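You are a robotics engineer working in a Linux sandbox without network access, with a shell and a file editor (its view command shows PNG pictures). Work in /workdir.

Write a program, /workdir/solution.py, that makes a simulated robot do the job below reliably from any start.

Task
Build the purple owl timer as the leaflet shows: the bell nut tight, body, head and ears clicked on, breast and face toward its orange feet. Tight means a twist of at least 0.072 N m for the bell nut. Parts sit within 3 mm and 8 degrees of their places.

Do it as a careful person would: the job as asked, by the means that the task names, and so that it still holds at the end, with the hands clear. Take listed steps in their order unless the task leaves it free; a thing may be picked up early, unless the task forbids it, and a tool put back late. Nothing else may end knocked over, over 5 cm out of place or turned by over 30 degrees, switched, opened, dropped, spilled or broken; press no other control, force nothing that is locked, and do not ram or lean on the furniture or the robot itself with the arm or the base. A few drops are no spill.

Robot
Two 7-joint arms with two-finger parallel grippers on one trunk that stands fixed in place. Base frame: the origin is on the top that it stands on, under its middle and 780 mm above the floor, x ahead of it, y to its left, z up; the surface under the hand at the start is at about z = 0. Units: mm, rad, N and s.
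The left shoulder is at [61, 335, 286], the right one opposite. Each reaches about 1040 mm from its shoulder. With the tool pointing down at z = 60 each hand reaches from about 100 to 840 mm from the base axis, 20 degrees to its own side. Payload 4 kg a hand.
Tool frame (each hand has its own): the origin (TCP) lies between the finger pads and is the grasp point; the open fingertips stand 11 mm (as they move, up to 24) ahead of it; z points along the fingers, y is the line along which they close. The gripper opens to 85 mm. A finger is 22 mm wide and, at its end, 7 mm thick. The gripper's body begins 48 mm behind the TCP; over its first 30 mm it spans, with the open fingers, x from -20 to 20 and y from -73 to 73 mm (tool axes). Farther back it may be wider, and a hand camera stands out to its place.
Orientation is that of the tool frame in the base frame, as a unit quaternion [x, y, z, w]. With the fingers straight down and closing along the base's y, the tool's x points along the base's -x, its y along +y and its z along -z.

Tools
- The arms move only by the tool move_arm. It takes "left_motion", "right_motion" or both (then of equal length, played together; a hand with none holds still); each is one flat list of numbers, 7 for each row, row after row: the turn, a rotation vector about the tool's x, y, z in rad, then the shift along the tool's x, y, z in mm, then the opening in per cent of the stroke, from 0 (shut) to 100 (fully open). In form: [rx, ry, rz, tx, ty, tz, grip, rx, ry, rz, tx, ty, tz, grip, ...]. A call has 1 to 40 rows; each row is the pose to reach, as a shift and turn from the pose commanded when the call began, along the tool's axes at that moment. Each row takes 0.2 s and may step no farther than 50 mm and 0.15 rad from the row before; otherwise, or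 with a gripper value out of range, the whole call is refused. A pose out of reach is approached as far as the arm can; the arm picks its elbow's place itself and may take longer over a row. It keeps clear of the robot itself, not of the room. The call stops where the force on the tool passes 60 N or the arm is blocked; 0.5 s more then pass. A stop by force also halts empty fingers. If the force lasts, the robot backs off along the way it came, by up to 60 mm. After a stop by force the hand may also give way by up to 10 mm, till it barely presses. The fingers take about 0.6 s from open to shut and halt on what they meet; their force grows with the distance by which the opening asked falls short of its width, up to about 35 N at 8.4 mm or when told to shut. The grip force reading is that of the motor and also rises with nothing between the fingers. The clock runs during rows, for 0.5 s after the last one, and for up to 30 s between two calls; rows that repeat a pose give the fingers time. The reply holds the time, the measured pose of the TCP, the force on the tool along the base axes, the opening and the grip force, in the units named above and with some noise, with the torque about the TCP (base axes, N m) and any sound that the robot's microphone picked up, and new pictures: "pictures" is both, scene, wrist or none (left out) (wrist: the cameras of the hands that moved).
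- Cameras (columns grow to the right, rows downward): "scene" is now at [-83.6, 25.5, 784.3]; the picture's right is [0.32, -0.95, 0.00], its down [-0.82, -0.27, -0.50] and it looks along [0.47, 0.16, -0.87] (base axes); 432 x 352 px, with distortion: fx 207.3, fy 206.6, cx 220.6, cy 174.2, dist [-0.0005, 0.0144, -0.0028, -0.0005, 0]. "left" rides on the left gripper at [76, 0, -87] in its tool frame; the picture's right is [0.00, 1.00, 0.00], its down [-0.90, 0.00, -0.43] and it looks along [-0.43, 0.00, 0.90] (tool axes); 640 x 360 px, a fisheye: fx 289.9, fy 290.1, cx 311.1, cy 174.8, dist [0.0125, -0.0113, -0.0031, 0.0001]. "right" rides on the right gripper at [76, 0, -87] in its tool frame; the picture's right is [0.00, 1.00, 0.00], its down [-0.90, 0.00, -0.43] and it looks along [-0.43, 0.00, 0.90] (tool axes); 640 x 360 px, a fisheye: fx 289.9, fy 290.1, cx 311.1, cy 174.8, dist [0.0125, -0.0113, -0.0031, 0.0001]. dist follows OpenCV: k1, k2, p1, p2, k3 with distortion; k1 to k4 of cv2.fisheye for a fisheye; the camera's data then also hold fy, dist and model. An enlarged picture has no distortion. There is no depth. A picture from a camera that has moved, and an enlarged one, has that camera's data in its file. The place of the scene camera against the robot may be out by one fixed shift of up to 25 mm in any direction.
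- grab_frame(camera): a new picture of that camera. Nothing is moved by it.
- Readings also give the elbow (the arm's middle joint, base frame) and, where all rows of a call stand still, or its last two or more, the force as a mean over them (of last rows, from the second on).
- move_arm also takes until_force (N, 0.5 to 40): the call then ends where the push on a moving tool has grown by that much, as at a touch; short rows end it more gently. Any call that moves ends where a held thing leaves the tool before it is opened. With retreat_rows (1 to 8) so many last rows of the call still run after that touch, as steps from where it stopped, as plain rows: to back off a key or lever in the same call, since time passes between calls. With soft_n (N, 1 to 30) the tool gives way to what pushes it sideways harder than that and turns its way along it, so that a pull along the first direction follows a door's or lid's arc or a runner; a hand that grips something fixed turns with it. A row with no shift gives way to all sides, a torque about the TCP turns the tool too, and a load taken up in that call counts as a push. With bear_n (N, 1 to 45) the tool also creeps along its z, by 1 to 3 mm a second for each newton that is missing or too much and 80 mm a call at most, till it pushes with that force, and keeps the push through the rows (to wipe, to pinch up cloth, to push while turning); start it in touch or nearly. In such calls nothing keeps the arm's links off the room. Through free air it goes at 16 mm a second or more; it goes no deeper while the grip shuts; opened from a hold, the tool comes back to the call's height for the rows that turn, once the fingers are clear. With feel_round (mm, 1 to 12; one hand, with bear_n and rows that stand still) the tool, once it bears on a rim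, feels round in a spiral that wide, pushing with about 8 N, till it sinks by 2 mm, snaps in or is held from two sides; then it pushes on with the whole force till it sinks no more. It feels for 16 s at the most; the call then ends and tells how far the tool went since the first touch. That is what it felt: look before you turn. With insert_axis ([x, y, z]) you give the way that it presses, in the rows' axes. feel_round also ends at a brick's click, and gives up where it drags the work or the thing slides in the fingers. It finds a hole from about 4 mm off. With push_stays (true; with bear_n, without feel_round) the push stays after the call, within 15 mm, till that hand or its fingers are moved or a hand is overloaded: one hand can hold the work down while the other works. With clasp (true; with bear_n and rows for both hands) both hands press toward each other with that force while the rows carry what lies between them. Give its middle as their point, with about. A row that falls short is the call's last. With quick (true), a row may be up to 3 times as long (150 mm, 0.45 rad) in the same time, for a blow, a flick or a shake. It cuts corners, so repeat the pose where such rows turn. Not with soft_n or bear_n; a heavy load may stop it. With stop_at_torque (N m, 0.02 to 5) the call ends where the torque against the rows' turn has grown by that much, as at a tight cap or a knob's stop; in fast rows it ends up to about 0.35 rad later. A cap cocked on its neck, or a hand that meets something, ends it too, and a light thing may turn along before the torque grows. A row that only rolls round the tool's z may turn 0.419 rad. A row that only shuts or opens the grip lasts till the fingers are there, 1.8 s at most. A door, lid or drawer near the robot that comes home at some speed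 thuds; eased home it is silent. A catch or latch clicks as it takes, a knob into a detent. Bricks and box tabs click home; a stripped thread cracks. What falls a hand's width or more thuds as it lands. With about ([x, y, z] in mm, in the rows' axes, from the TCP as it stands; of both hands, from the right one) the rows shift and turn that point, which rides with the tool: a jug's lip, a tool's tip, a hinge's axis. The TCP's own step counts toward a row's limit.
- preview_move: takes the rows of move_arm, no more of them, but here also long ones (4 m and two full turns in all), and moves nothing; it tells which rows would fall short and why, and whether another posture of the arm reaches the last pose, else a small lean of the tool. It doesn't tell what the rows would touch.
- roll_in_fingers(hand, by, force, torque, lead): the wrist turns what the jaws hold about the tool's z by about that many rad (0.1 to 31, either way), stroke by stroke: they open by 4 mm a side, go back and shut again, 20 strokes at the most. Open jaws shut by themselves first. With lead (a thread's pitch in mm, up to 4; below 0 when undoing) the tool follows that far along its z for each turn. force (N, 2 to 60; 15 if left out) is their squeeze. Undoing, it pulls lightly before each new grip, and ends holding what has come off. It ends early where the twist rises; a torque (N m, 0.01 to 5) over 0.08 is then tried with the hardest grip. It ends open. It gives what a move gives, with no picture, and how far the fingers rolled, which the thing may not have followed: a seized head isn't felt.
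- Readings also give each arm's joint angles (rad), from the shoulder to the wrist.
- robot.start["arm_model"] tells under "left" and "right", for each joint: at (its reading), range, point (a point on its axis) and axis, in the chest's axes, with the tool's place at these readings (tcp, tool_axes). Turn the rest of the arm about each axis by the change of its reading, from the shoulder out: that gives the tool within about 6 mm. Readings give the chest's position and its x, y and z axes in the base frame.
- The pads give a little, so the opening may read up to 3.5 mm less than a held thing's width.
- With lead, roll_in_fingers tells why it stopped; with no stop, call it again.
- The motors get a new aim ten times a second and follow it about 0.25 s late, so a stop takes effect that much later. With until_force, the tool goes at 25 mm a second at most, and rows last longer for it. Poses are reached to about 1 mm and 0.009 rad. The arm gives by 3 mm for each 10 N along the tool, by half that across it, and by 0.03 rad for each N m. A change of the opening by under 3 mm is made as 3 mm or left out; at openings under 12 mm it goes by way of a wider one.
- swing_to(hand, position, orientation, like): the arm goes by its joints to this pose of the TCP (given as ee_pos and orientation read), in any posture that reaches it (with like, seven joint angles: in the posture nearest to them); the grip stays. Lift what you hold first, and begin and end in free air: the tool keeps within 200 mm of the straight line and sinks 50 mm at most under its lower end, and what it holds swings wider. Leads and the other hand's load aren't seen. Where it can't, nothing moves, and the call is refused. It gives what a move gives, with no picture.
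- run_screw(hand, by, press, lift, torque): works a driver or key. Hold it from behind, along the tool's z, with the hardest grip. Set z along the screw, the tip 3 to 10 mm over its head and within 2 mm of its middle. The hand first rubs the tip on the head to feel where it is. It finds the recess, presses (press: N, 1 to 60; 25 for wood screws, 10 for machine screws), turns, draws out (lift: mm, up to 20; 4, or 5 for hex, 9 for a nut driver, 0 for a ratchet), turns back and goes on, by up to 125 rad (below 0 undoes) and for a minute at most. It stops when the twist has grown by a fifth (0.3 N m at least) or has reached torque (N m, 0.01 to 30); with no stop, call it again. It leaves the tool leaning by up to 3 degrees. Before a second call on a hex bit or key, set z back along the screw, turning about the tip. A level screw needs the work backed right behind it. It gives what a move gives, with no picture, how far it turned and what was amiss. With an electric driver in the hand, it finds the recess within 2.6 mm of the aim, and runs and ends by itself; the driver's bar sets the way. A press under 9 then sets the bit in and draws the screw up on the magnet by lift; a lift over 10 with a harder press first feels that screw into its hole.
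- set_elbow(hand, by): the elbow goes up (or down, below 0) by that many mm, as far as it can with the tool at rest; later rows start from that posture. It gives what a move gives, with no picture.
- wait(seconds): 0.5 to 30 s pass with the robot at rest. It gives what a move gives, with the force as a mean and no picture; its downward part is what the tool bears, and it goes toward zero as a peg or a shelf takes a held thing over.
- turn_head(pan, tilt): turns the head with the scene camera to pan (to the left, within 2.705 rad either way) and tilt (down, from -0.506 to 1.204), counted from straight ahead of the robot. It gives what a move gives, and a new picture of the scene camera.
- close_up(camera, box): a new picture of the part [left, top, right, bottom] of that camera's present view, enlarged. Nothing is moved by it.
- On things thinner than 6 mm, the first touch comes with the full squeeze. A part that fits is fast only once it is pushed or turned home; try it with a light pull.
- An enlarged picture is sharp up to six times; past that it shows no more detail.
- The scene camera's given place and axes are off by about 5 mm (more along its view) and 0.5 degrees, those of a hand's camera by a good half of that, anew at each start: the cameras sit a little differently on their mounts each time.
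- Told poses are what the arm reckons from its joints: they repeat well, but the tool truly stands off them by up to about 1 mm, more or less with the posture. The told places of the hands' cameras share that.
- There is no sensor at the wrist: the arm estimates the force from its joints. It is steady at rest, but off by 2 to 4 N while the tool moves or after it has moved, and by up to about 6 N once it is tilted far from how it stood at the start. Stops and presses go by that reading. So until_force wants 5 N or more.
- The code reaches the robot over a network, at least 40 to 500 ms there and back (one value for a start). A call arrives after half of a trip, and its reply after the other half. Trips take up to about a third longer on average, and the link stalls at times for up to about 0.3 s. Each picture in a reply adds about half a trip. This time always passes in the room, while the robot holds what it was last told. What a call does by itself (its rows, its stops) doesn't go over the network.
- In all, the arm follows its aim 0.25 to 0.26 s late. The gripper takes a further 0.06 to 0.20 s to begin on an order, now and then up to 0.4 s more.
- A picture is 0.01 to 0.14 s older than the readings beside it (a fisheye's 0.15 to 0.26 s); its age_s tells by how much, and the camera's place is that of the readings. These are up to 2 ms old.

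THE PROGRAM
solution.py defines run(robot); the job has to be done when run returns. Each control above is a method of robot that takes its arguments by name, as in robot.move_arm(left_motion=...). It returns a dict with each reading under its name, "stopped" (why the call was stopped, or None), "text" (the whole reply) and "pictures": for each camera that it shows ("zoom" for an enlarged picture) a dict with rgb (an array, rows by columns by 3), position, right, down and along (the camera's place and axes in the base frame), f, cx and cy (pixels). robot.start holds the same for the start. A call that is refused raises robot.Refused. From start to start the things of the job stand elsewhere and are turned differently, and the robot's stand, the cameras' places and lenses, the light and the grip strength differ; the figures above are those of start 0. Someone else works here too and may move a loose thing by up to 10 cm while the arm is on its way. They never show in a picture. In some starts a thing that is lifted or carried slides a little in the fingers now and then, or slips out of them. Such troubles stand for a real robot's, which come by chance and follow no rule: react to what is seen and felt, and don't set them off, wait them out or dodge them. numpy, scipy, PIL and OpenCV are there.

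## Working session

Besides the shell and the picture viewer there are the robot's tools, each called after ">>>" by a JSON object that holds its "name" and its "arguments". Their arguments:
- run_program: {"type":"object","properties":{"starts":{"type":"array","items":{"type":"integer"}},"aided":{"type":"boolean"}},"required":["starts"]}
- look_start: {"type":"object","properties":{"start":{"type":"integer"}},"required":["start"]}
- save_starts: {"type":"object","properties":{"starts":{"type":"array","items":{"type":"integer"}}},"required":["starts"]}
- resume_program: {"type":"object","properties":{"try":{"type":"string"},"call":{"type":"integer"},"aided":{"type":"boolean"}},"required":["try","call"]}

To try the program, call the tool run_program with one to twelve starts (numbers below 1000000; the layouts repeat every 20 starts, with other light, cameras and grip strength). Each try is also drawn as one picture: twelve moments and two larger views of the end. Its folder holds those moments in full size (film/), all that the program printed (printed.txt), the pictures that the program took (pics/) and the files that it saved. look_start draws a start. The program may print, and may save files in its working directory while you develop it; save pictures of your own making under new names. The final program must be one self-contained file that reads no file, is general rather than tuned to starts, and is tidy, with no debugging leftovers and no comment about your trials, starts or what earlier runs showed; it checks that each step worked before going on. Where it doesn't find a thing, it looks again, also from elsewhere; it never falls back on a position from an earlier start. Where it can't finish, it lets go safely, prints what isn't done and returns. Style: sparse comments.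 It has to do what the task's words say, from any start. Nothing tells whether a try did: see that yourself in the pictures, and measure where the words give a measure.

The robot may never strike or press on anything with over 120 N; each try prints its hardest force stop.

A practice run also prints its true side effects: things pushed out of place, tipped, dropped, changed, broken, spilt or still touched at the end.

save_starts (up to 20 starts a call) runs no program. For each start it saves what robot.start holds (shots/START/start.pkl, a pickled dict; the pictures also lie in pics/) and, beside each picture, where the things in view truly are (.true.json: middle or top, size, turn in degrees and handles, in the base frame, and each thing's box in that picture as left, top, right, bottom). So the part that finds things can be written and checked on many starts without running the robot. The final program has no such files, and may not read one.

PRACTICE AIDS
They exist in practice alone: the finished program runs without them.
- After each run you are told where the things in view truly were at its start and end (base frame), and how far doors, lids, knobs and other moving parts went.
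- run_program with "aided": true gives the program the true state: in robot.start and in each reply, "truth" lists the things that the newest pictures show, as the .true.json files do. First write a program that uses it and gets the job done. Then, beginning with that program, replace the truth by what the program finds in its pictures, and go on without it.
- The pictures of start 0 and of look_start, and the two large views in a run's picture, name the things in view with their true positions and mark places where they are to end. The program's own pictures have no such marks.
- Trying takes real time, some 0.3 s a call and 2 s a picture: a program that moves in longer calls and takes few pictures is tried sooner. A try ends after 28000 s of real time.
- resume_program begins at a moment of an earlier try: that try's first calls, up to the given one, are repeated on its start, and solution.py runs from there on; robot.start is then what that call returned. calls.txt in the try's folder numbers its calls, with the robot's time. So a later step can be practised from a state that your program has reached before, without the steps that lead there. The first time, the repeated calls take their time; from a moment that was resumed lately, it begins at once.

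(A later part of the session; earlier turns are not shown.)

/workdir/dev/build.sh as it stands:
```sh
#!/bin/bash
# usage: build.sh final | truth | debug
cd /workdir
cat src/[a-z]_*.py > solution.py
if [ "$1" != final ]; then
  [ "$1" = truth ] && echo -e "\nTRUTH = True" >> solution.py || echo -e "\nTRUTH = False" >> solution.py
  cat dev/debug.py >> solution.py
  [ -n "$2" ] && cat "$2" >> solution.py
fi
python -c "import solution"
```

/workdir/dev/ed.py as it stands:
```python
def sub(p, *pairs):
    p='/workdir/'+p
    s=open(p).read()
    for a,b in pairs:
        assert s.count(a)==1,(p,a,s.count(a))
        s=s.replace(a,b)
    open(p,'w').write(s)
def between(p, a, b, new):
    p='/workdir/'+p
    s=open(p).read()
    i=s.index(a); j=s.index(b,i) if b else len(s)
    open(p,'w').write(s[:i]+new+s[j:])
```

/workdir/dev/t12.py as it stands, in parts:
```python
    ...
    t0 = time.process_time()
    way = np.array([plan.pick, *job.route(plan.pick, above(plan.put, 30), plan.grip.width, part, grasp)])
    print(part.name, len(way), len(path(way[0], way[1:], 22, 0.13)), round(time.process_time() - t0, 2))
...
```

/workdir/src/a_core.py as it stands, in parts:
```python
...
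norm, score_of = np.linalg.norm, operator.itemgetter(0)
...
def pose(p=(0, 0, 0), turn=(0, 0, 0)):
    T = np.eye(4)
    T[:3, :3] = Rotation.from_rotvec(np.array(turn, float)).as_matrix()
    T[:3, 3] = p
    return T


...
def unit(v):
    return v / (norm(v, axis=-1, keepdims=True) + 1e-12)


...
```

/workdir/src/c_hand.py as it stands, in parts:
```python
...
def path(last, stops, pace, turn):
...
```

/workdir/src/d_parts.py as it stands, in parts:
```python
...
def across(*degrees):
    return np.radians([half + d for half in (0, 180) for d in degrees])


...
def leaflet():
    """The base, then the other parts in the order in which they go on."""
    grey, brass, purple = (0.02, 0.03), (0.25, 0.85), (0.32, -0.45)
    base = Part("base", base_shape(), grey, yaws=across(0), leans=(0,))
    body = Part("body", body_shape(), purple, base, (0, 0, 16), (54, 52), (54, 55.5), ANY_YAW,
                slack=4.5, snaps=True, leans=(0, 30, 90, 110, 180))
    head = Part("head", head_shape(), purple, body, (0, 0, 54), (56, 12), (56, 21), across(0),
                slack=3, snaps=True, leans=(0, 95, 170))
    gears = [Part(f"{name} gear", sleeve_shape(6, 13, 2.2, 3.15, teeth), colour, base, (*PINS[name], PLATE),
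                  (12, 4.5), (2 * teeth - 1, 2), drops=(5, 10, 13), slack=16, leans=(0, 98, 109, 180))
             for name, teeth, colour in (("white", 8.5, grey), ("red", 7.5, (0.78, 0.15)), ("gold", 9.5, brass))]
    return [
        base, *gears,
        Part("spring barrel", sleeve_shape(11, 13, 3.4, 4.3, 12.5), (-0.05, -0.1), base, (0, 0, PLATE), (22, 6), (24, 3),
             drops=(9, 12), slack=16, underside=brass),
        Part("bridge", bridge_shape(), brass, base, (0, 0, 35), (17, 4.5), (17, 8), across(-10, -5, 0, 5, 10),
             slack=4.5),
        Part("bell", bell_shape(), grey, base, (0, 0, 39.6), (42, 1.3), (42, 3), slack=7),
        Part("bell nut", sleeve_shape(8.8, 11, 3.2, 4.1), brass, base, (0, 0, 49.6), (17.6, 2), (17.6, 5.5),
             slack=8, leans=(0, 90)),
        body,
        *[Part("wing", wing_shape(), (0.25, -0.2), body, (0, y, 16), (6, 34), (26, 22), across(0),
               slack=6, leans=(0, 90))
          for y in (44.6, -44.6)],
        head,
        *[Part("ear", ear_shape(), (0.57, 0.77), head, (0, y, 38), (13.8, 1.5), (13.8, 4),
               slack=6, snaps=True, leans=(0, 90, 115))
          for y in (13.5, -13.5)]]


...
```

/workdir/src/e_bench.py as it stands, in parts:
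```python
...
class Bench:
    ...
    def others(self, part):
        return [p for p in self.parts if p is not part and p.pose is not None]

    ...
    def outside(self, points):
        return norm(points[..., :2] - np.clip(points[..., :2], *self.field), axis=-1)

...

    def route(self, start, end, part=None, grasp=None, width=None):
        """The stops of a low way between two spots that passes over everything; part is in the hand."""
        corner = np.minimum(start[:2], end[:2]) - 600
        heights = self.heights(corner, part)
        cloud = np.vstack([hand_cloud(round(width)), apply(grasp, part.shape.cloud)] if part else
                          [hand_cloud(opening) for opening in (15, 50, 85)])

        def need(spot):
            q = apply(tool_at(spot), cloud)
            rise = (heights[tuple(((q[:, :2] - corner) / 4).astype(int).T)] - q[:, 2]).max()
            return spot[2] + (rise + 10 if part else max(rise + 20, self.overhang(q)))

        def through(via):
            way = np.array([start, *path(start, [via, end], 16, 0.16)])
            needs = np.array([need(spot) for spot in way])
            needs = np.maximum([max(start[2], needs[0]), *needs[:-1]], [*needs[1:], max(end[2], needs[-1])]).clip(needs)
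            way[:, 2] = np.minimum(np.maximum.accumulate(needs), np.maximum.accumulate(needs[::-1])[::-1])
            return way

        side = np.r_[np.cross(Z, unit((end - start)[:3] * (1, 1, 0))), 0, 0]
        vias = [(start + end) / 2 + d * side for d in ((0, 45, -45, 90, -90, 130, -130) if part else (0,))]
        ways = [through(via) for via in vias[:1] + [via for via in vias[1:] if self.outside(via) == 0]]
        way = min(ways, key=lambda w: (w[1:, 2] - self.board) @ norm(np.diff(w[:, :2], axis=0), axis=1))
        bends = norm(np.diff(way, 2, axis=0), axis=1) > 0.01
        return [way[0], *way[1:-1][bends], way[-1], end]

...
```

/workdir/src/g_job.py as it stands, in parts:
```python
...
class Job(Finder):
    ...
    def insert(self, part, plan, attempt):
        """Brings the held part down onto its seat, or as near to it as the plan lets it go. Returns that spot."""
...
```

View /tmp/m.png

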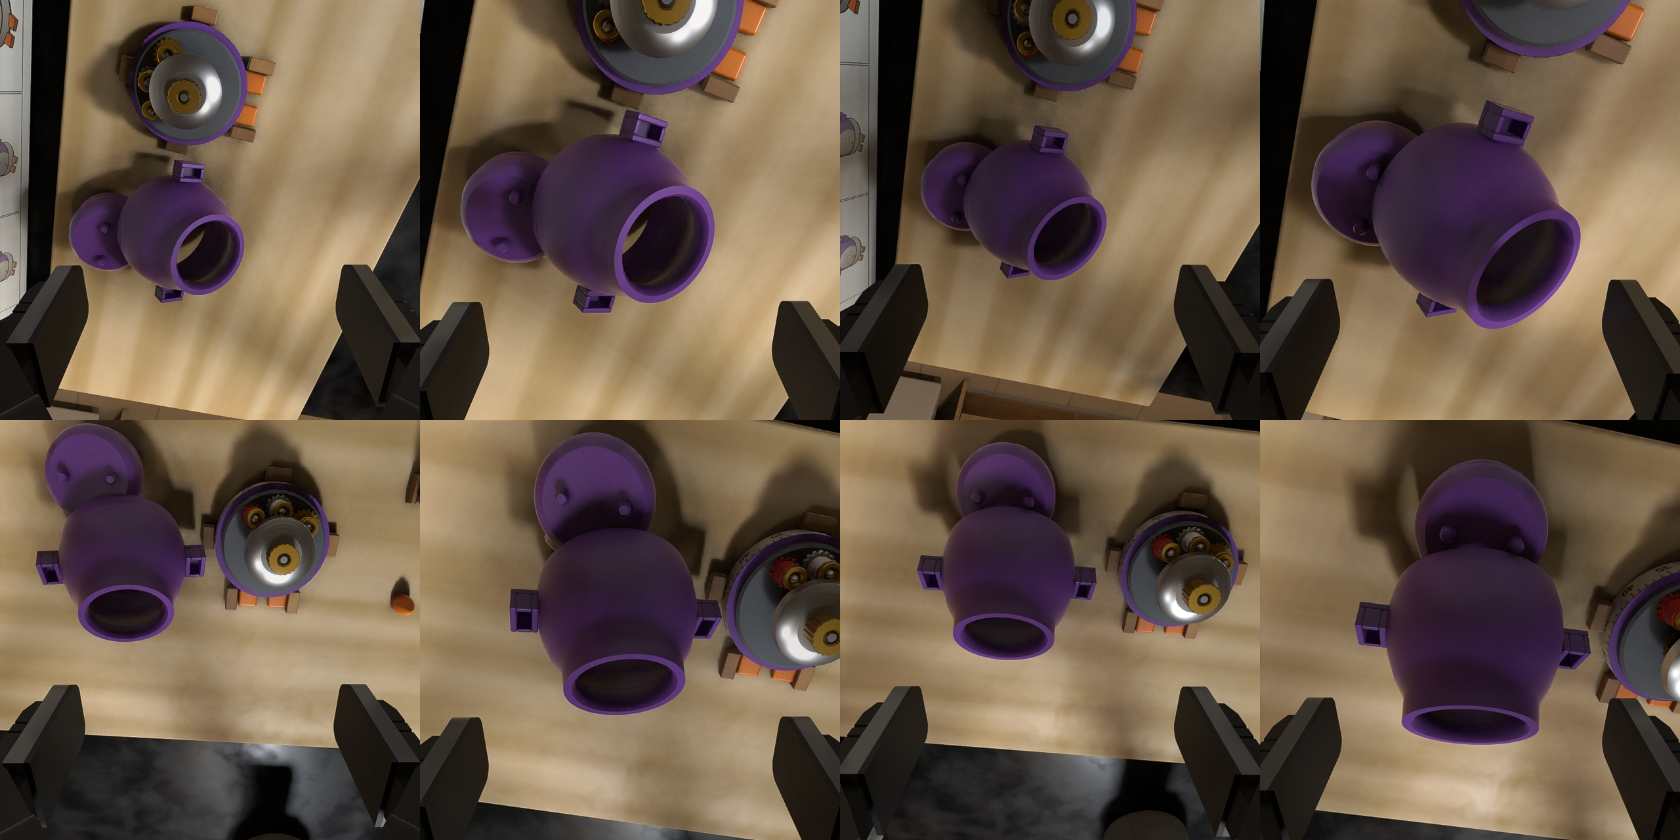

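```bash
cd /workdir && python - <<'E'
import sys; sys.path.insert(0,"dev")
from ed import *
sub("src/d_parts.py", ("leans=(0, 95, 170))", "leans=(0, 30, 95, 170))"),
  ("""across(-10, -5, 0, 5, 10),
             slack=4.5),""", """across(-10, -5, 0, 5, 10),
             slack=4.5, leans=(0, 30, 100, 180)),"""),
  ("(42, 1.3), (42, 3), slack=7),", "(42, 1.3), (42, 3), slack=7,\n             leans=(0, 30, 70, 180)),"),
  ("slack=6, leans=(0, 90))", "slack=6, leans=(0, 90, 60))"))
between("src/e_bench.py", "        side = np.r_[np.cross", "        bends = ", '''        middle, side = (start + end) / 2, np.r_[np.cross(Z, unit((end - start)[:3] * (1, 1, 0))), 0, 0]
        way = through(middle)
        if part:
            vias = [middle + d * side for d in (45, -45, 90, -90, 130, -130)]
            way = min([way, *[through(via) for via in vias if self.outside(via) == 0]], key=lambda w: self.risk(w, part))
''')
sub("src/e_bench.py", ("    def route(self,", '''    def risk(self, way, part):
        """Grows with the way's length and height, and with the loose things that part passes over."""
        over = sum(norm(way[1:, :2] - p.pose[:2, 3], axis=1) < p.radius + part.radius + 5
                   for p in self.others(part) if not p.fitted)
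        return (way[1:, 2] - self.board + 150 * over) @ norm(np.diff(way[:, :2], axis=0), axis=1)

    def route(self,'''))
E
sed -i 's/job.route(plan.pick, above(plan.put, 30), plan.grip.width, part, grasp)/job.route(plan.pick, above(plan.put, 30), part, grasp, plan.grip.width)/' dev/t12.py; python dev/t12.py
echo 'STATE = ("027_start243", "insp464.pkl")' > /tmp/x.py; cat dev/resume.py >> /tmp/x.py; dev/build.sh debug /tmp/x.py
```

```text
white gear 10 19 0.04
red gear 11 21 0.03
gold gear 14 18 0.03
spring barrel 9 14 0.03
bridge 8 17 0.02
bell 7 14 0.03
bell nut 8 18 0.03
body 7 21 0.03
wing 6 18 0.02
wing 8 9 0.02
head 8 13 0.03
ear 15 20 0.02
ear 14 16 0.02
```

View /tmp/m.png

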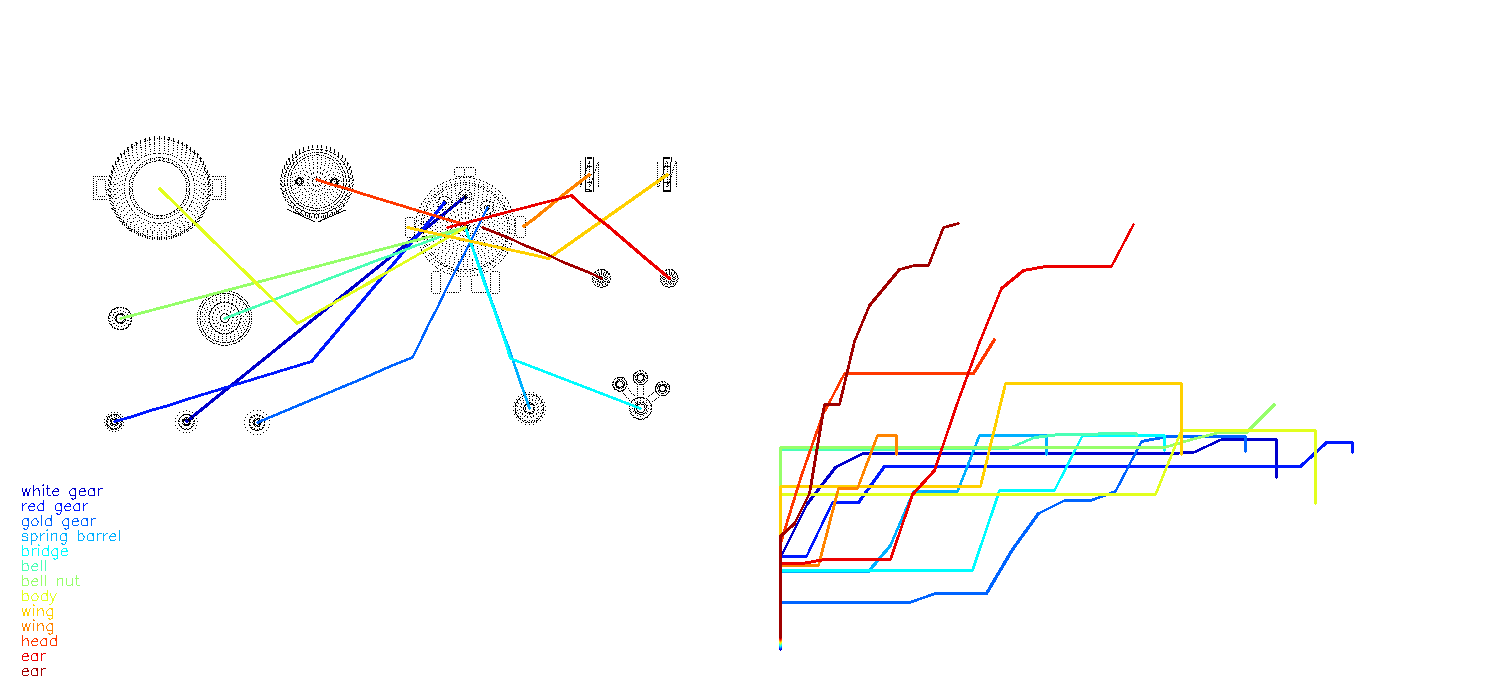

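```bash
cd /workdir && sed -i 's/self.board + 150 \* over/self.board + 0.06 * part.radius ** 2 * over/' src/e_bench.py && python dev/t12.py >/dev/null; dev/build.sh debug /tmp/x.py
```

```text
(no output)
```

View /tmp/m.png

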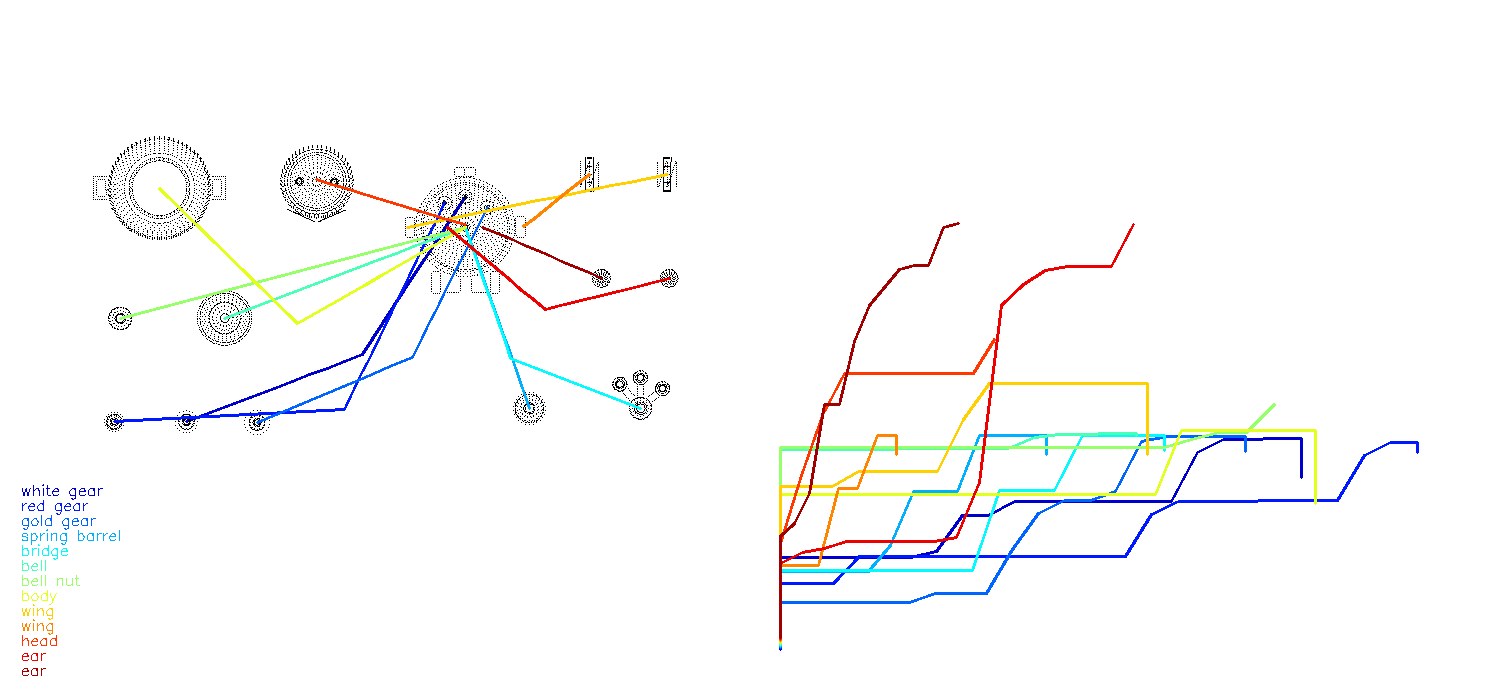

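>>> {"name": "resume_program", "arguments": {"try": "027_start243", "call": 464, "aided": true}}

```text
start 243: the program ran to its end; ended at 1496 s after 200 calls; force stops 0; side effects: none; picture: runs/028_start243/film.png
truly, at the start (base frame, mm): gold gear middle [245.0, 222.0, 43.0], turned -90.0 degrees; white gear middle [245.0, 277.0, 43.0], turned -90.0 degrees; red gear middle [245.0, 332.0, 43.0], turned -90.0 degrees; spring barrel middle [255.0, 12.0, 43.0], turned -90.0 degrees; gear bridge middle [265.0, -74.0, 42.0], turned -90.0 degrees; timer bell middle [325.0, 247.0, 41.0], turned -90.0 degrees; owl wing middle [435.0, -93.0, 59.0], turned -90.0 degrees; owl wing middle [435.0, -33.0, 59.0], turned -90.0 degrees; bell nut middle [325.0, 327.0, 42.0], turned -90.0 degrees; owl body middle [425.0, 297.0, 66.0], turned -90.0 degrees; owl head middle [426.0, 176.0, 58.0], turned -90.0 degrees; ear tuft middle [355.0, -43.0, 46.0], turned -90.0 degrees; ear tuft middle [355.0, -95.0, 46.0], turned -90.0 degrees; owl leaflet middle [610.0, 102.0, 133.0], turned -89.0 degrees; salt spout flap middle [521.0, -221.0, 137.0], turned to -0.0 degrees (shut 0.0, open 55.0); timer base middle [389.0, 62.0, 66.0], turned -90.0 degrees
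truly, at the end (base frame, mm): gold gear middle [411.0, 44.0, 64.0], turned -84.0 degrees; white gear middle [419.0, 61.0, 64.0], turned -85.0 degrees; red gear middle [414.0, 77.0, 64.0], turned -169.0 degrees; gear bridge middle [406.0, 60.0, 77.0], turned -91.0 degrees; timer bell middle [396.0, 61.0, 81.0], turned -86.0 degrees; owl wing middle [397.0, 17.0, 91.0], turned -89.0 degrees; owl wing middle [395.0, 105.0, 91.0], turned -89.0 degrees; bell nut middle [396.0, 61.0, 91.0], turned -111.0 degrees; owl body middle [396.0, 61.0, 82.0], turned -89.0 degrees; owl head middle [392.0, 61.0, 128.0], turned -89.0 degrees; ear tuft middle [396.0, 75.0, 154.0], turned -89.0 degrees; ear tuft middle [396.0, 48.0, 154.0], turned -90.0 degrees; pepper mill head middle [558.0, -490.0, 160.0], turned to 0.0 degrees (shut 0.0, open 360.0); butter wrapper middle [380.0, -461.0, 31.0], its own corners [[368.0, -440.0, 30.0], [359.0, -473.0, 31.0], [391.0, -482.0, 31.0], [400.0, -449.0, 30.0]], 100% lying open; small glass bowl middle [381.0, -459.0, 21.0], turned -90.0 degrees; salt spout flap middle [521.0, -221.0, 137.0], turned to -0.0 degrees (shut 0.0, open 55.0)
truly, parts that move: salt spout flap turns from 0 (shut) to 55 (open) degrees: -0 at the start, -0 to -0 on the way, -0 at the end; pepper mill head turns from 0 (shut) to 360 (open) degrees: 0 at the start, 0 to 0 on the way, 0 at the end
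! []
```

```bash
cd /workdir; cat dev/build.sh; wc -l src/*; cat src/a_core.py src/b_view.py
```

```text
#!/bin/bash
# usage: build.sh final | truth | debug
cd /workdir
cat src/[a-z]_*.py > solution.py
if [ "$1" != final ]; then
  [ "$1" = truth ] && echo -e "\nTRUTH = True" >> solution.py || echo -e "\nTRUTH = False" >> solution.py
  cat dev/debug.py >> solution.py
  [ -n "$2" ] && cat "$2" >> solution.py
fi
python -c "import solution"
  293 src/a_core.py
  175 src/b_view.py
  200 src/c_hand.py
  172 src/d_parts.py
  167 src/e_bench.py
  191 src/f_find.py
  256 src/g_job.py
 1454 total
"""Builds the purple owl timer. Units are mm and rad; poses are 4 x 4 matrices."""
import collections
import contextlib
import functools
import itertools
import operator
import re
from typing import NamedTuple

import cv2
import numpy as np
from scipy import ndimage
from scipy.spatial.transform import Rotation

X, Y, Z = np.eye(3)
norm, score_of = np.linalg.norm, operator.itemgetter(0)
cv2.setNumThreads(1)


class Trouble(Exception):
    pass


def pose(p=(0, 0, 0), turn=(0, 0, 0)):
    T = np.eye(4)
    T[:3, :3] = Rotation.from_rotvec(np.array(turn, float)).as_matrix()
    T[:3, 3] = p
    return T


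def inv(T):
    out = np.eye(4)
    out[:3, :3] = T[:3, :3].T
    out[:3, 3] = -T[:3, :3].T @ T[:3, 3]
    return out


def apply(T, points):
    return np.asarray(points, float) @ T[:3, :3].T + T[:3, 3]


def turn_of(T):
    return Rotation.from_matrix(T[:3, :3]).as_rotvec()


def rigid(T):
    return pose(T[:3, 3], turn_of(T))


def yaw_of(T):
    return np.arctan2(-T[0, 1], T[1, 1])


def lean_of(T):
    return np.arccos(np.clip(T[2, 2], -1, 1))


def wrap(a):
    return (a + np.pi) % (2 * np.pi) - np.pi


def unit(v):
    return v / (norm(v, axis=-1, keepdims=True) + 1e-12)


# ---------------------------------------------------------------- shapes

RAY_STEPS = np.r_[0.5, 1:12, 12:170:2.5]


def enclosed(profile, r, z):
    inside = np.zeros(len(r), bool)
    for (r0, z0), (r1, z1) in itertools.pairwise([*profile.tolist(), profile[0]]):
        if z0 != z1:
            inside ^= ((z0 > z) != (z1 > z)) & (r < r0 + (z - z0) * (r1 - r0) / (z1 - z0))
    return inside


class Shape:
    """A part's edges and solids in its own frame: z up from its foot, x toward the owl's back."""

    def __init__(self):
        self.points, self.tangents, self.lathes, self.prisms = [], [], [], []
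        self.pale = None

    def ring(self, centre, r, axis=Z):
        a = np.linspace(0, 2 * np.pi, int(np.clip(5 * r, 20, 90)), endpoint=False)[:, None]
        u = unit(np.cross(axis, X if axis[2] else Z))
        v = np.cross(axis, u)
        self.points.append(centre + r * (np.cos(a) * u + np.sin(a) * v))
        self.tangents.append(np.cos(a) * v - np.sin(a) * u)
        return self

    def line(self, *corners):
        for a, b in itertools.pairwise(np.array(corners, float)):
            n = int(max(2, norm(b - a) / 1.5))
            self.points.append(a + (np.arange(n)[:, None] + 1) / (n + 1) * (b - a))
            self.tangents.append(np.tile(unit(b - a), (n, 1)))
        return self

    def lathe(self, profile, rings=(), outlines=(), at=(0, 0, 0)):
        profile, at = np.array(profile, float), np.array(at, float)
        self.lathes.append((profile, outlines, at))
        for i in rings:
            self.ring(at + profile[i, 1] * Z, profile[i, 0])
        return self

    def prism(self, corners, y0, y1):
        """A convex solid: anticlockwise (x, z) corners, drawn out along y."""
        c = np.array(corners, float)
        d = unit(np.roll(c, -1, 0) - c)
        normals = np.vstack([np.c_[d[:, 1], 0 * d[:, 0], -d[:, 0]], Y, -Y])
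        offsets = np.r_[d[:, 1] * c[:, 0] - d[:, 0] * c[:, 1], max(y0, y1), -min(y0, y1)]
        self.prisms.append((normals, offsets))
        return self

    def box(self, x0, x1, y0, y1, z0, z1):
        return self.prism([(x0, z0), (x1, z0), (x1, z1), (x0, z1)], y0, y1)

    def cloud(self):
        """Points spread over the surface."""
        points = list(self.points)
        for profile, _, at in self.lathes:
            for a, b in itertools.pairwise(profile):
                for r, z in np.linspace(a, b, 2 + int(norm(b - a) / 4)):
                    turns = np.linspace(0, 2 * np.pi, 8 + int(1.5 * r), endpoint=False)
                    points.append(at + np.c_[r * np.cos(turns), r * np.sin(turns), z + 0 * turns])
        return np.concatenate(points)

    def share_inside(self, points):
        return sum(enclosed(profile, norm((points - at)[:, :2], axis=1), points[:, 2] - at[2]).mean()
                   for profile, _, at in self.lathes)

    def hides(self, points, eye):
        ray = unit(eye - points)
        hidden = np.zeros(len(points), bool)
        for profile, _, at in self.lathes:
            (_, low), (wide, high) = profile.min(0), profile.max(0)
            way, size = at + (low + high) / 2 * Z - points, np.hypot(wide, (high - low) / 2)
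            ahead = (way * ray).sum(1)
            index = np.nonzero(~hidden & ((way * way).sum(1) - ahead ** 2 < size ** 2))[0]
            if len(index) == 0:
                continue
            steps = RAY_STEPS[(RAY_STEPS < ahead[index].max() + size) & (RAY_STEPS > ahead[index].min() - size)]
            x, y, z = (points[index] - at).T[..., None] + ray[index].T[..., None] * steps
            r = np.sqrt(x * x + y * y)
            near = (r < wide) & (z > low) & (z < high)
            hidden[index[np.nonzero(near)[0][enclosed(profile, r[near], z[near])]]] = True
        for normals, offsets in self.prisms:
            rate = ray @ normals.T + 1e-12
            t = (offsets - 0.1 - points @ normals.T) / rate
            hidden |= np.where(rate < 0, t, 0.3).max(1) < np.where(rate > 0, t, 1e3).min(1)
        return hidden

    def edges(self, eye):
        points, tangents = list(self.points), list(self.tangents)
        for profile, outlines, at in self.lathes:
            for first, last in outlines:
                for p, t in outline(profile[first:last + 1], eye - at):
                    points.append(at + p)
                    tangents.append(t)
        points, tangents = np.concatenate(points), np.concatenate(tangents)
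        seen = ~self.hides(points, eye)
        return points[seen], tangents[seen]


def outline(profile, eye):
    """The two silhouette lines of a smooth surface of revolution."""
    r, z = profile.T
    middles = (z[1:] + z[:-1]) / 2
    heights = np.linspace(z[0], z[-1], 400)
    radii = np.interp(heights, z, r)
    slopes = np.interp(heights, middles, np.diff(r) / np.diff(z))
    cos = (radii + slopes * (eye[2] - heights)) / (np.hypot(eye[0], eye[1]) + 1e-9)
    ok = abs(cos) < 1
    if ok.sum() < 3:
        return
    for side in (1, -1):
        a = np.arctan2(eye[1], eye[0]) + side * np.arccos(cos[ok])
        points = np.c_[radii[ok] * np.cos(a), radii[ok] * np.sin(a), heights[ok]]
        steps = np.cross(np.diff(points, axis=0), unit(eye - points[1:]))
        pick = 1 + np.nonzero(np.diff(np.floor(np.cumsum(norm(steps, axis=1)) / 1.2 + 0.5)))[0]
        normals = np.c_[np.cos(a), np.sin(a), -slopes[ok]][pick]
        yield points[pick], unit(np.cross(normals, eye - points[pick]))


PINS = {"red": (18.7, 15.8), "white": (23.5, 0.0), "gold": (15.0, -16.9)}
PLATE, POST_TOP, PIN_TOP = 22.0, 60.0, 42.0


def base_shape():
    s = Shape().lathe([(0, 0), (38, 0), (38, 16), (34, 16), (34, 20.5), (32.5, PLATE), (3, PLATE),
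                       (3, 58.5), (2, POST_TOP), (0, POST_TOP)], [2, 3, 4, 5, 8], [(1, 2), (6, 7)])
    for x, y in PINS.values():
        s.ring(np.array([x, y, PLATE + 0.1]), 5.2)
        s.lathe([(0, PLATE), (1.8, PLATE), (1.8, 40), (0.8, PIN_TOP), (0, PIN_TOP)], [], [(1, 2)], (x, y, 0))
    for side in (1, -1):
        s.line((-39, 4.2 * side, 4), (-50, 4.2 * side, 4), (-50, 18 * side, 4))
    return s


def sleeve_shape(radius, height, bore, mouth, teeth=0):
    foot = [(teeth, 0), (teeth, 3.2), (radius, 3.2)] if teeth else [(radius, 0)]
    n = len(foot)
    profile = [(bore, 0), *foot, (radius, height - 0.6), (radius - 0.6, height), (mouth, height),
               (bore, height - mouth + bore)]
    return Shape().lathe(profile, [0, n, n + 1, n + 3, n + 4], [(n, n + 1)])


def bridge_shape():
    s = sleeve_shape(8.5, 12, 3.4, 4.65)
    for x, y in PINS.values():
        s.lathe([(2.5, 0), (5.5, 0), (5.5, 2.6), (5.1, 3), (3.6, 3), (2.5, 1.9)], [1, 2, 4, 5], [], (x, y, 0))
        along = unit(np.array([x, y, 0]))
        for side in (2.5, -2.5):
            edge = side * np.cross(Z, along) + 2.5 * Z
            s.line(edge + 9 * along, edge + (x, y, 0) - 5.5 * along)
    return s


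def bell_shape():
    return Shape().lathe([(3.35, 8.4), (19, 5), (19, 0), (21, 0), (21, 6), (17.3, 8.6), (12, 10), (3.35, 10)],
                         [0, 2, 3, 4, 6, 7], [(3, 4)])


def body_shape():
    s = Shape().lathe([(34.5, 0), (38.1, 0), (39.6, 10), (39.3, 20), (37.2, 31), (32.6, 42), (27, 51), (27, 60),
                       (23.4, 60), (21.1, 56.2), (21.1, 50)], [1, 7, 8, 9], [(1, 6), (6, 7)])
    for k in (1, -1):
        s.box(-8.9, 8.9, 39 * k, 50.8 * k, 13.2, 24.5)
        for z in (13.2, 24.5):
            s.line((-8.9, 39 * k, z), (-8.9, 50.8 * k, z), (8.9, 50.8 * k, z), (8.9, 39 * k, z))
        s.line(*[(x, y * k, 24.5) for x, y in ((-6.3, 41.1), (-6.3, 48.1), (6.3, 48.1), (6.3, 41.1), (-6.3, 41.1))])
        for x in (-8.9, 8.9):
            s.line((x, 50.8 * k, 13.2), (x, 50.8 * k, 24.5))
    s.pale = np.array([(-r * np.cos(a), r * np.sin(a), z) for r, z in ((40, 14), (39.7, 20), (38.8, 25), (37.8, 30))
                       for a in np.linspace(-0.35, 0.35, 8)])
    return s


def head_shape():
    s = Shape().lathe([(0, 0), (20.5, 0), (20.5, 6), (25, 6), (27.5, 12), (28.1, 19), (28, 26), (26.6, 32),
                       (22.5, 38), (0, 38)], [1, 3, 8], [(1, 2), (3, 8)])
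    for k in (1, -1):
        s.lathe([(0, 38), (3, 38), (3, 42), (2, 44), (0, 44)], [1, 3], [(1, 2)], (0, 13.5 * k, 0))
        for r in (11.1, 6.1):
            s.ring(np.array([-26.2, 11.95 * k, 21.8]), r, np.array([-0.913, 0.408 * k, 0]))
    s.pale = np.array([(-r * np.cos(a), k * r * np.sin(a), z) for r, z in ((28.5, 16), (28.5, 23), (28, 27), (27.5, 30))
                       for a in np.linspace(0.25, 0.6, 4) for k in (1, -1)])
    return s


def wing_shape():
    corners = [(-6, 10), (6, 10), (13, 20), (12, 32), (0, 46.4), (-12, 32), (-13, 20)]
    s = Shape().prism(corners, -3, 3).box(-6, 6, -3, 3, 0, 10)
    for y in (-3, 3):
        s.line(*[(x, y, z) for x, z in [(6, 0), *corners[1:], corners[0], (-6, 0), (6, 0)]])
    for x, z in [*corners[2:], (6, 0), (-6, 0)]:
        for dy in (-0.5, 0, 0.5):
            s.line((x, dy - 2.5, z), (x, dy + 2.5, z))
    return s


def ear_shape():
    return Shape().lathe([(0, 0), (6.9, 0), (6.9, 7.5), (6.1, 11), (4.1, 15), (1, 20), (0, 20)],
                         [1, 2, 5], [(1, 2), (2, 5)])


def fingertip(width):
    """How far the fingertips stand ahead of the TCP at this opening."""
    return np.sqrt(57.15 ** 2 - (width / 2 - 5.7) ** 2) - 32.8


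def finger_boxes(width):
    """The x, y and z ranges that the finger on the tool's +y side fills."""
    y, z = width / 2, fingertip(width)
    return [(-11, 11, y, y + 6.7, z - 37.5, z), (-11, 11, y + 6.7, y + 15, z - 30, z - 12),
            (-14, 14, y + 6.7, y + 22, z - 42, z - 30), (-20, 20, y + 0.5, y + 33, z - 80, z - 39)]


def finger_shape(width):
    s, tip = Shape(), fingertip(width)
    for k in (1, -1):
        for x0, x1, y0, y1, z0, z1 in finger_boxes(width):
            s.box(x0, x1, k * y0, k * y1, z0, z1)
        y = width / 2 + 0.05
        for out in (1.53, 6.6):
            s.line((10.85, k * (y + out), tip - 4), (10.85, k * (y + out), tip - 34))
        s.line((6, k * y, tip), (-6, k * y, tip)).line((-10.85, k * y, tip - 4), (-10.85, k * y, tip - 21))
        for x, back in ((10.85, 37.25), (9.58, 1.27)) * 3:
            s.line((x, k * (y + 1.5), tip - back), (x, k * (y + 6.5), tip - back))
    return s


# ---------------------------------------------------------------- fitting shapes to pictures

def camera_of(picture):
    T = pose(picture["position"])
    T[:3, :3] = Rotation.from_matrix(np.c_[picture["right"], picture["down"], picture["along"]]).as_matrix()
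    return T


def likeness(hue, colour):
    """1 where a hue (log red / green, log green / blue) is this colour, falling to 0."""
    return np.exp(-0.5 * (((hue - np.array(colour)) / (0.25, 0.4)) ** 2).sum(-1))


class View:
    """An undistorted picture of the ball round point, with its camera's pose and what may block the sight."""

    def __init__(self, picture, camera, tool, width, point, radius):
        self.rgb, self.f, self.point, self.radius = picture["rgb"], picture["f"], point, radius
        self.centre = np.array([picture["cx"], picture["cy"]])
        self.camera, self.tool, self.width = camera, tool, width
        self.blockers = [(finger_shape(width), tool)]
        logs = np.log(cv2.GaussianBlur(self.rgb.astype(np.float32), (0, 0), 0.9) + 15)
        self.tones = np.dstack([0.6 * logs.mean(2), logs[..., 0] - logs[..., 1], logs[..., 1] - logs[..., 2]])

    def project(self, points):
        q = (points - self.camera[:3, 3]) @ self.camera[:3, :3]
        return self.centre + self.f * q[..., :2] / np.maximum(q[..., 2:], 1)

    def inside(self, uv):
        (rows, columns, _), u, v = self.rgb.shape, uv[..., 0], uv[..., 1]
        return (u > 3) & (u < columns - 4) & (v > 3) & (v < rows - 4)

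    def on_level(self, uv, z):
        """The points at height z that these pixels show."""
        rays = np.c_[(uv - self.centre) / self.f, np.ones(len(uv))] @ self.camera[:3, :3].T
        return self.camera[:3, 3] + rays * (z - self.camera[2, 3]) / rays[:, 2:]

    def hues(self, points):
        u, v = np.rint(self.project(points[~self.blocked(points)])).astype(int).T
        return self.tones[v, u, 1:]

    def ground(self, T, radius):
        """The usual hue on a circle round T."""
        hues = self.hues(apply(T, Shape().ring(0 * Z, radius).points[0]))
        return np.median(hues, 0) if len(hues) else np.full(2, np.inf)

    def patches(self, colour, radius):
        """The pixels in the middle of patches of about this colour and size, the clearest first."""
        inner = cv2.GaussianBlur(self.tones[::4, ::4], (0, 0), 0.4 * radius / 4)
        around = [ndimage.shift(inner, (0.45 * radius * np.cos(a), 0.45 * radius * np.sin(a), 0), order=0, mode="nearest")
                  for a in np.arange(8) * np.pi / 4]
        contrast = np.sort(norm((inner - around) * (0.5, 1, 1), axis=3), axis=0)[1]
        clear = likeness(inner[..., 1:], colour) * contrast / (contrast + 0.2)
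        v, u = np.nonzero((clear == ndimage.maximum_filter(clear, int(radius / 4) * 2 + 1)) & (clear > 0.1))
        return 4 * np.c_[u, v][np.argsort(-clear[v, u])]

    def scale(self, T):
        return self.f / norm(T[:3, 3] - self.camera[:3, 3])

    def blocked(self, points):
        hidden = ~self.inside(self.project(points))
        for shape, T in self.blockers:
            hidden |= shape.hides(apply(inv(T), points), apply(inv(T), self.camera[:3, 3]))
        return hidden

    def edges(self, shape, T):
        points, tangents = shape.edges(apply(inv(T), self.camera[:3, 3]))
        seen = ~self.blocked(apply(T, points))
        return points[seen], tangents[seen]

    def draw(self, poses, points, tangents):
        """Pixels and pixel normals of edge samples, for one pose or a stack of them."""
        turn = np.swapaxes(poses[..., :3, :3], -1, -2)
        world = points @ turn + poses[..., None, :3, 3]
        uv = self.project(world)
        return uv, unit(self.project(world + 0.05 * tangents @ turn) - uv)[..., ::-1] * (1, -1)

    @functools.lru_cache(maxsize=6)
    def gradients(self, blur):
        smooth = cv2.GaussianBlur(self.tones, (0, 0), blur)
        gx, gy = (cv2.Sobel(smooth, -1, *d, scale=(blur + 0.5) / 8) for d in ((1, 0), (0, 1)))
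        return [cv2.transform(product, np.ones((1, 3))).ravel() for product in (gx * gx, 2 * gx * gy, gy * gy)]

    def support(self, uv, normals, blur):
        """0 to 1 for each sample: how clearly the picture has an edge there that runs the same way."""
        ok = self.inside(uv)
        pixels = (np.rint(uv) @ (1, self.rgb.shape[1]) * ok).astype(int)
        xx, xy, yy = (a[pixels] for a in self.gradients(1.25 ** np.clip(round(np.log(blur) / np.log(1.25)), -1, 8)))
        across = abs(xx * normals[..., 0] ** 2 + xy * normals[..., 0] * normals[..., 1] + yy * normals[..., 1] ** 2)
        across, along = np.sqrt(across), np.sqrt(abs(xx + yy - across))
        return ok * np.maximum(across - 1.5 * along, 0) / (across + 0.02)

    def offsets(self, uv, normals, reach):
        """Distance along each normal to the best edge within reach, and its weight."""
        steps = np.arange(-reach - 1.5, reach + 1.51, 0.5)
        q = (uv[:, None] + steps[:, None] * normals[:, None]).astype(np.float32)
        line = cv2.remap(self.tones, q[..., 0], q[..., 1], cv2.INTER_LINEAR, borderMode=cv2.BORDER_REPLICATE)
        slope, steps = norm(line[:, 4:] - line[:, :-4], axis=2), steps[2:-2]
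        k = np.clip(np.argmax(slope * np.exp(-0.5 * (steps / reach) ** 2), 1), 1, len(steps) - 2)
        a, b, c = (slope[np.arange(len(k)), k + i] for i in (-1, 0, 1))
        shift = np.clip(0.5 * (a - c) / np.minimum(a - 2 * b + c, -1e-6), -1, 1)
        return steps[k] + 0.5 * shift, np.minimum(b / 0.12, 1) * ((b >= a) & (b >= c))


def nudged(frame, twists, T):
    """T moved by twists (shift, turn) that are given in frame."""
    twists = np.asarray(twists, float)
    moves = np.zeros(twists.shape[:-1] + (4, 4))
    moves[..., :3, :3] = Rotation.from_rotvec(twists[..., 3:]).as_matrix()
    moves[..., :3, 3], moves[..., 3, 3] = twists[..., :3], 1
    return frame @ moves @ inv(frame) @ T


def refine(sights, T, frame, spread, start, reaches):
    """Draws the edge samples of each view onto its edges; spread tells how freely each twist may go."""
    twist, free = np.array(start, float), np.nonzero(spread)[0]
    prior = np.diag(1 / np.asarray(spread, float)[free] ** 2)
    for reach in reaches:
        trials, rows = nudged(frame, twist + np.vstack([np.zeros(6), 1e-4 * np.eye(6)[free]]), T), []
        for view, samples in sights:
            uv, normals = view.draw(trials, *samples)
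            rows.append((((uv[1:] - uv[0]) * normals[0]).sum(2).T / 1e-4, *view.offsets(uv[0], normals[0], reach)))
        jacobian, offsets, weights = map(np.concatenate, zip(*rows))
        step = np.zeros(len(free))
        for _ in range(5):
            w = weights / (1 + ((offsets - jacobian @ step) / (0.35 * reach)) ** 2)
            step = np.linalg.solve(jacobian.T * w @ jacobian + prior, jacobian.T * w @ offsets - prior @ twist[free])
        twist[free] += step
    return rigid(nudged(frame, twist, T))


def match(view, shape, T):
    samples = view.edges(shape, T)
    return view.support(*view.draw(T, *samples), 1).mean() if len(samples[0]) >= 15 else 0.0


def faces_front(view, shape, T):
    """Above 0 where the pale patches of a purple part lie as T has them, below 0 where they lie opposite."""
    votes, eye = 0, apply(inv(T), view.camera[:3, 3])
    for k in (1, -1):
        points = shape.pale * (k, k, 1)
        facing = ((unit(points * (1, 1, 0)) + 0.15 * Z) * unit(eye - points)).sum(1) > 0.35
        hues = view.hues(apply(T, points[facing]))
        votes += k * np.sign(0.2 - hues[:, 0] + hues[:, 1]).sum()
    return votes / len(shape.pale)


def fit(views, shape, guesses, span, spread, frame=None, step=0.5, tries=3):
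    """Searches +-span around each guess in the first view, then refines in all. Returns the pose and its match.

    span and spread are twists in frame, or along the base's axes if there is none."""
    view, starts = views[0], []
    blur = 0.45 * step * view.scale(guesses[0])
    for T in guesses:
        pivot, samples = pose(T[:3, 3]) if frame is None else frame, view.edges(shape, T)
        if len(samples[0]) < 15:
            continue
        size = max(norm(apply(inv(pivot) @ T, samples[0]), axis=1).mean(), 5)
        steps = np.r_[[step] * 3, [step / size] * 3]
        grid = np.array(list(itertools.product(*[d * np.arange(-(s // d), s // d + 1) for s, d in zip(span, steps)])))
        few = [a[::1 + len(a) // 160] for a in samples]
        scores = np.concatenate([view.support(*view.draw(nudged(pivot, some, T), *few), blur).mean(1)
                                 for some in np.array_split(grid, 1 + len(grid) // 1500)])
        for _ in range(1 + (tries - 1) // len(guesses)):
            starts.append((scores.max(), T, pivot, grid[np.argmax(scores)]))
            scores[(abs(grid - starts[-1][3]) < 2.5 * steps).all(1)] = 0
    best, reach = (guesses[0], 0.0), float(np.clip(round(2.5 * blur), 3, 8))
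    for score, T, pivot, start in sorted(starts, key=score_of, reverse=True)[:tries]:
        sights = [(v, v.edges(shape, nudged(pivot, start, T))) for v in views]
        if score > 0 and all(len(samples[0]) >= 15 for _, samples in sights):
            found = refine(sights, T, pivot, spread, start, (reach, reach, 3, 2, 2))
            best = max(best, (found, np.mean([match(v, shape, found) for v in views])), key=lambda b: b[1])
    return best
```

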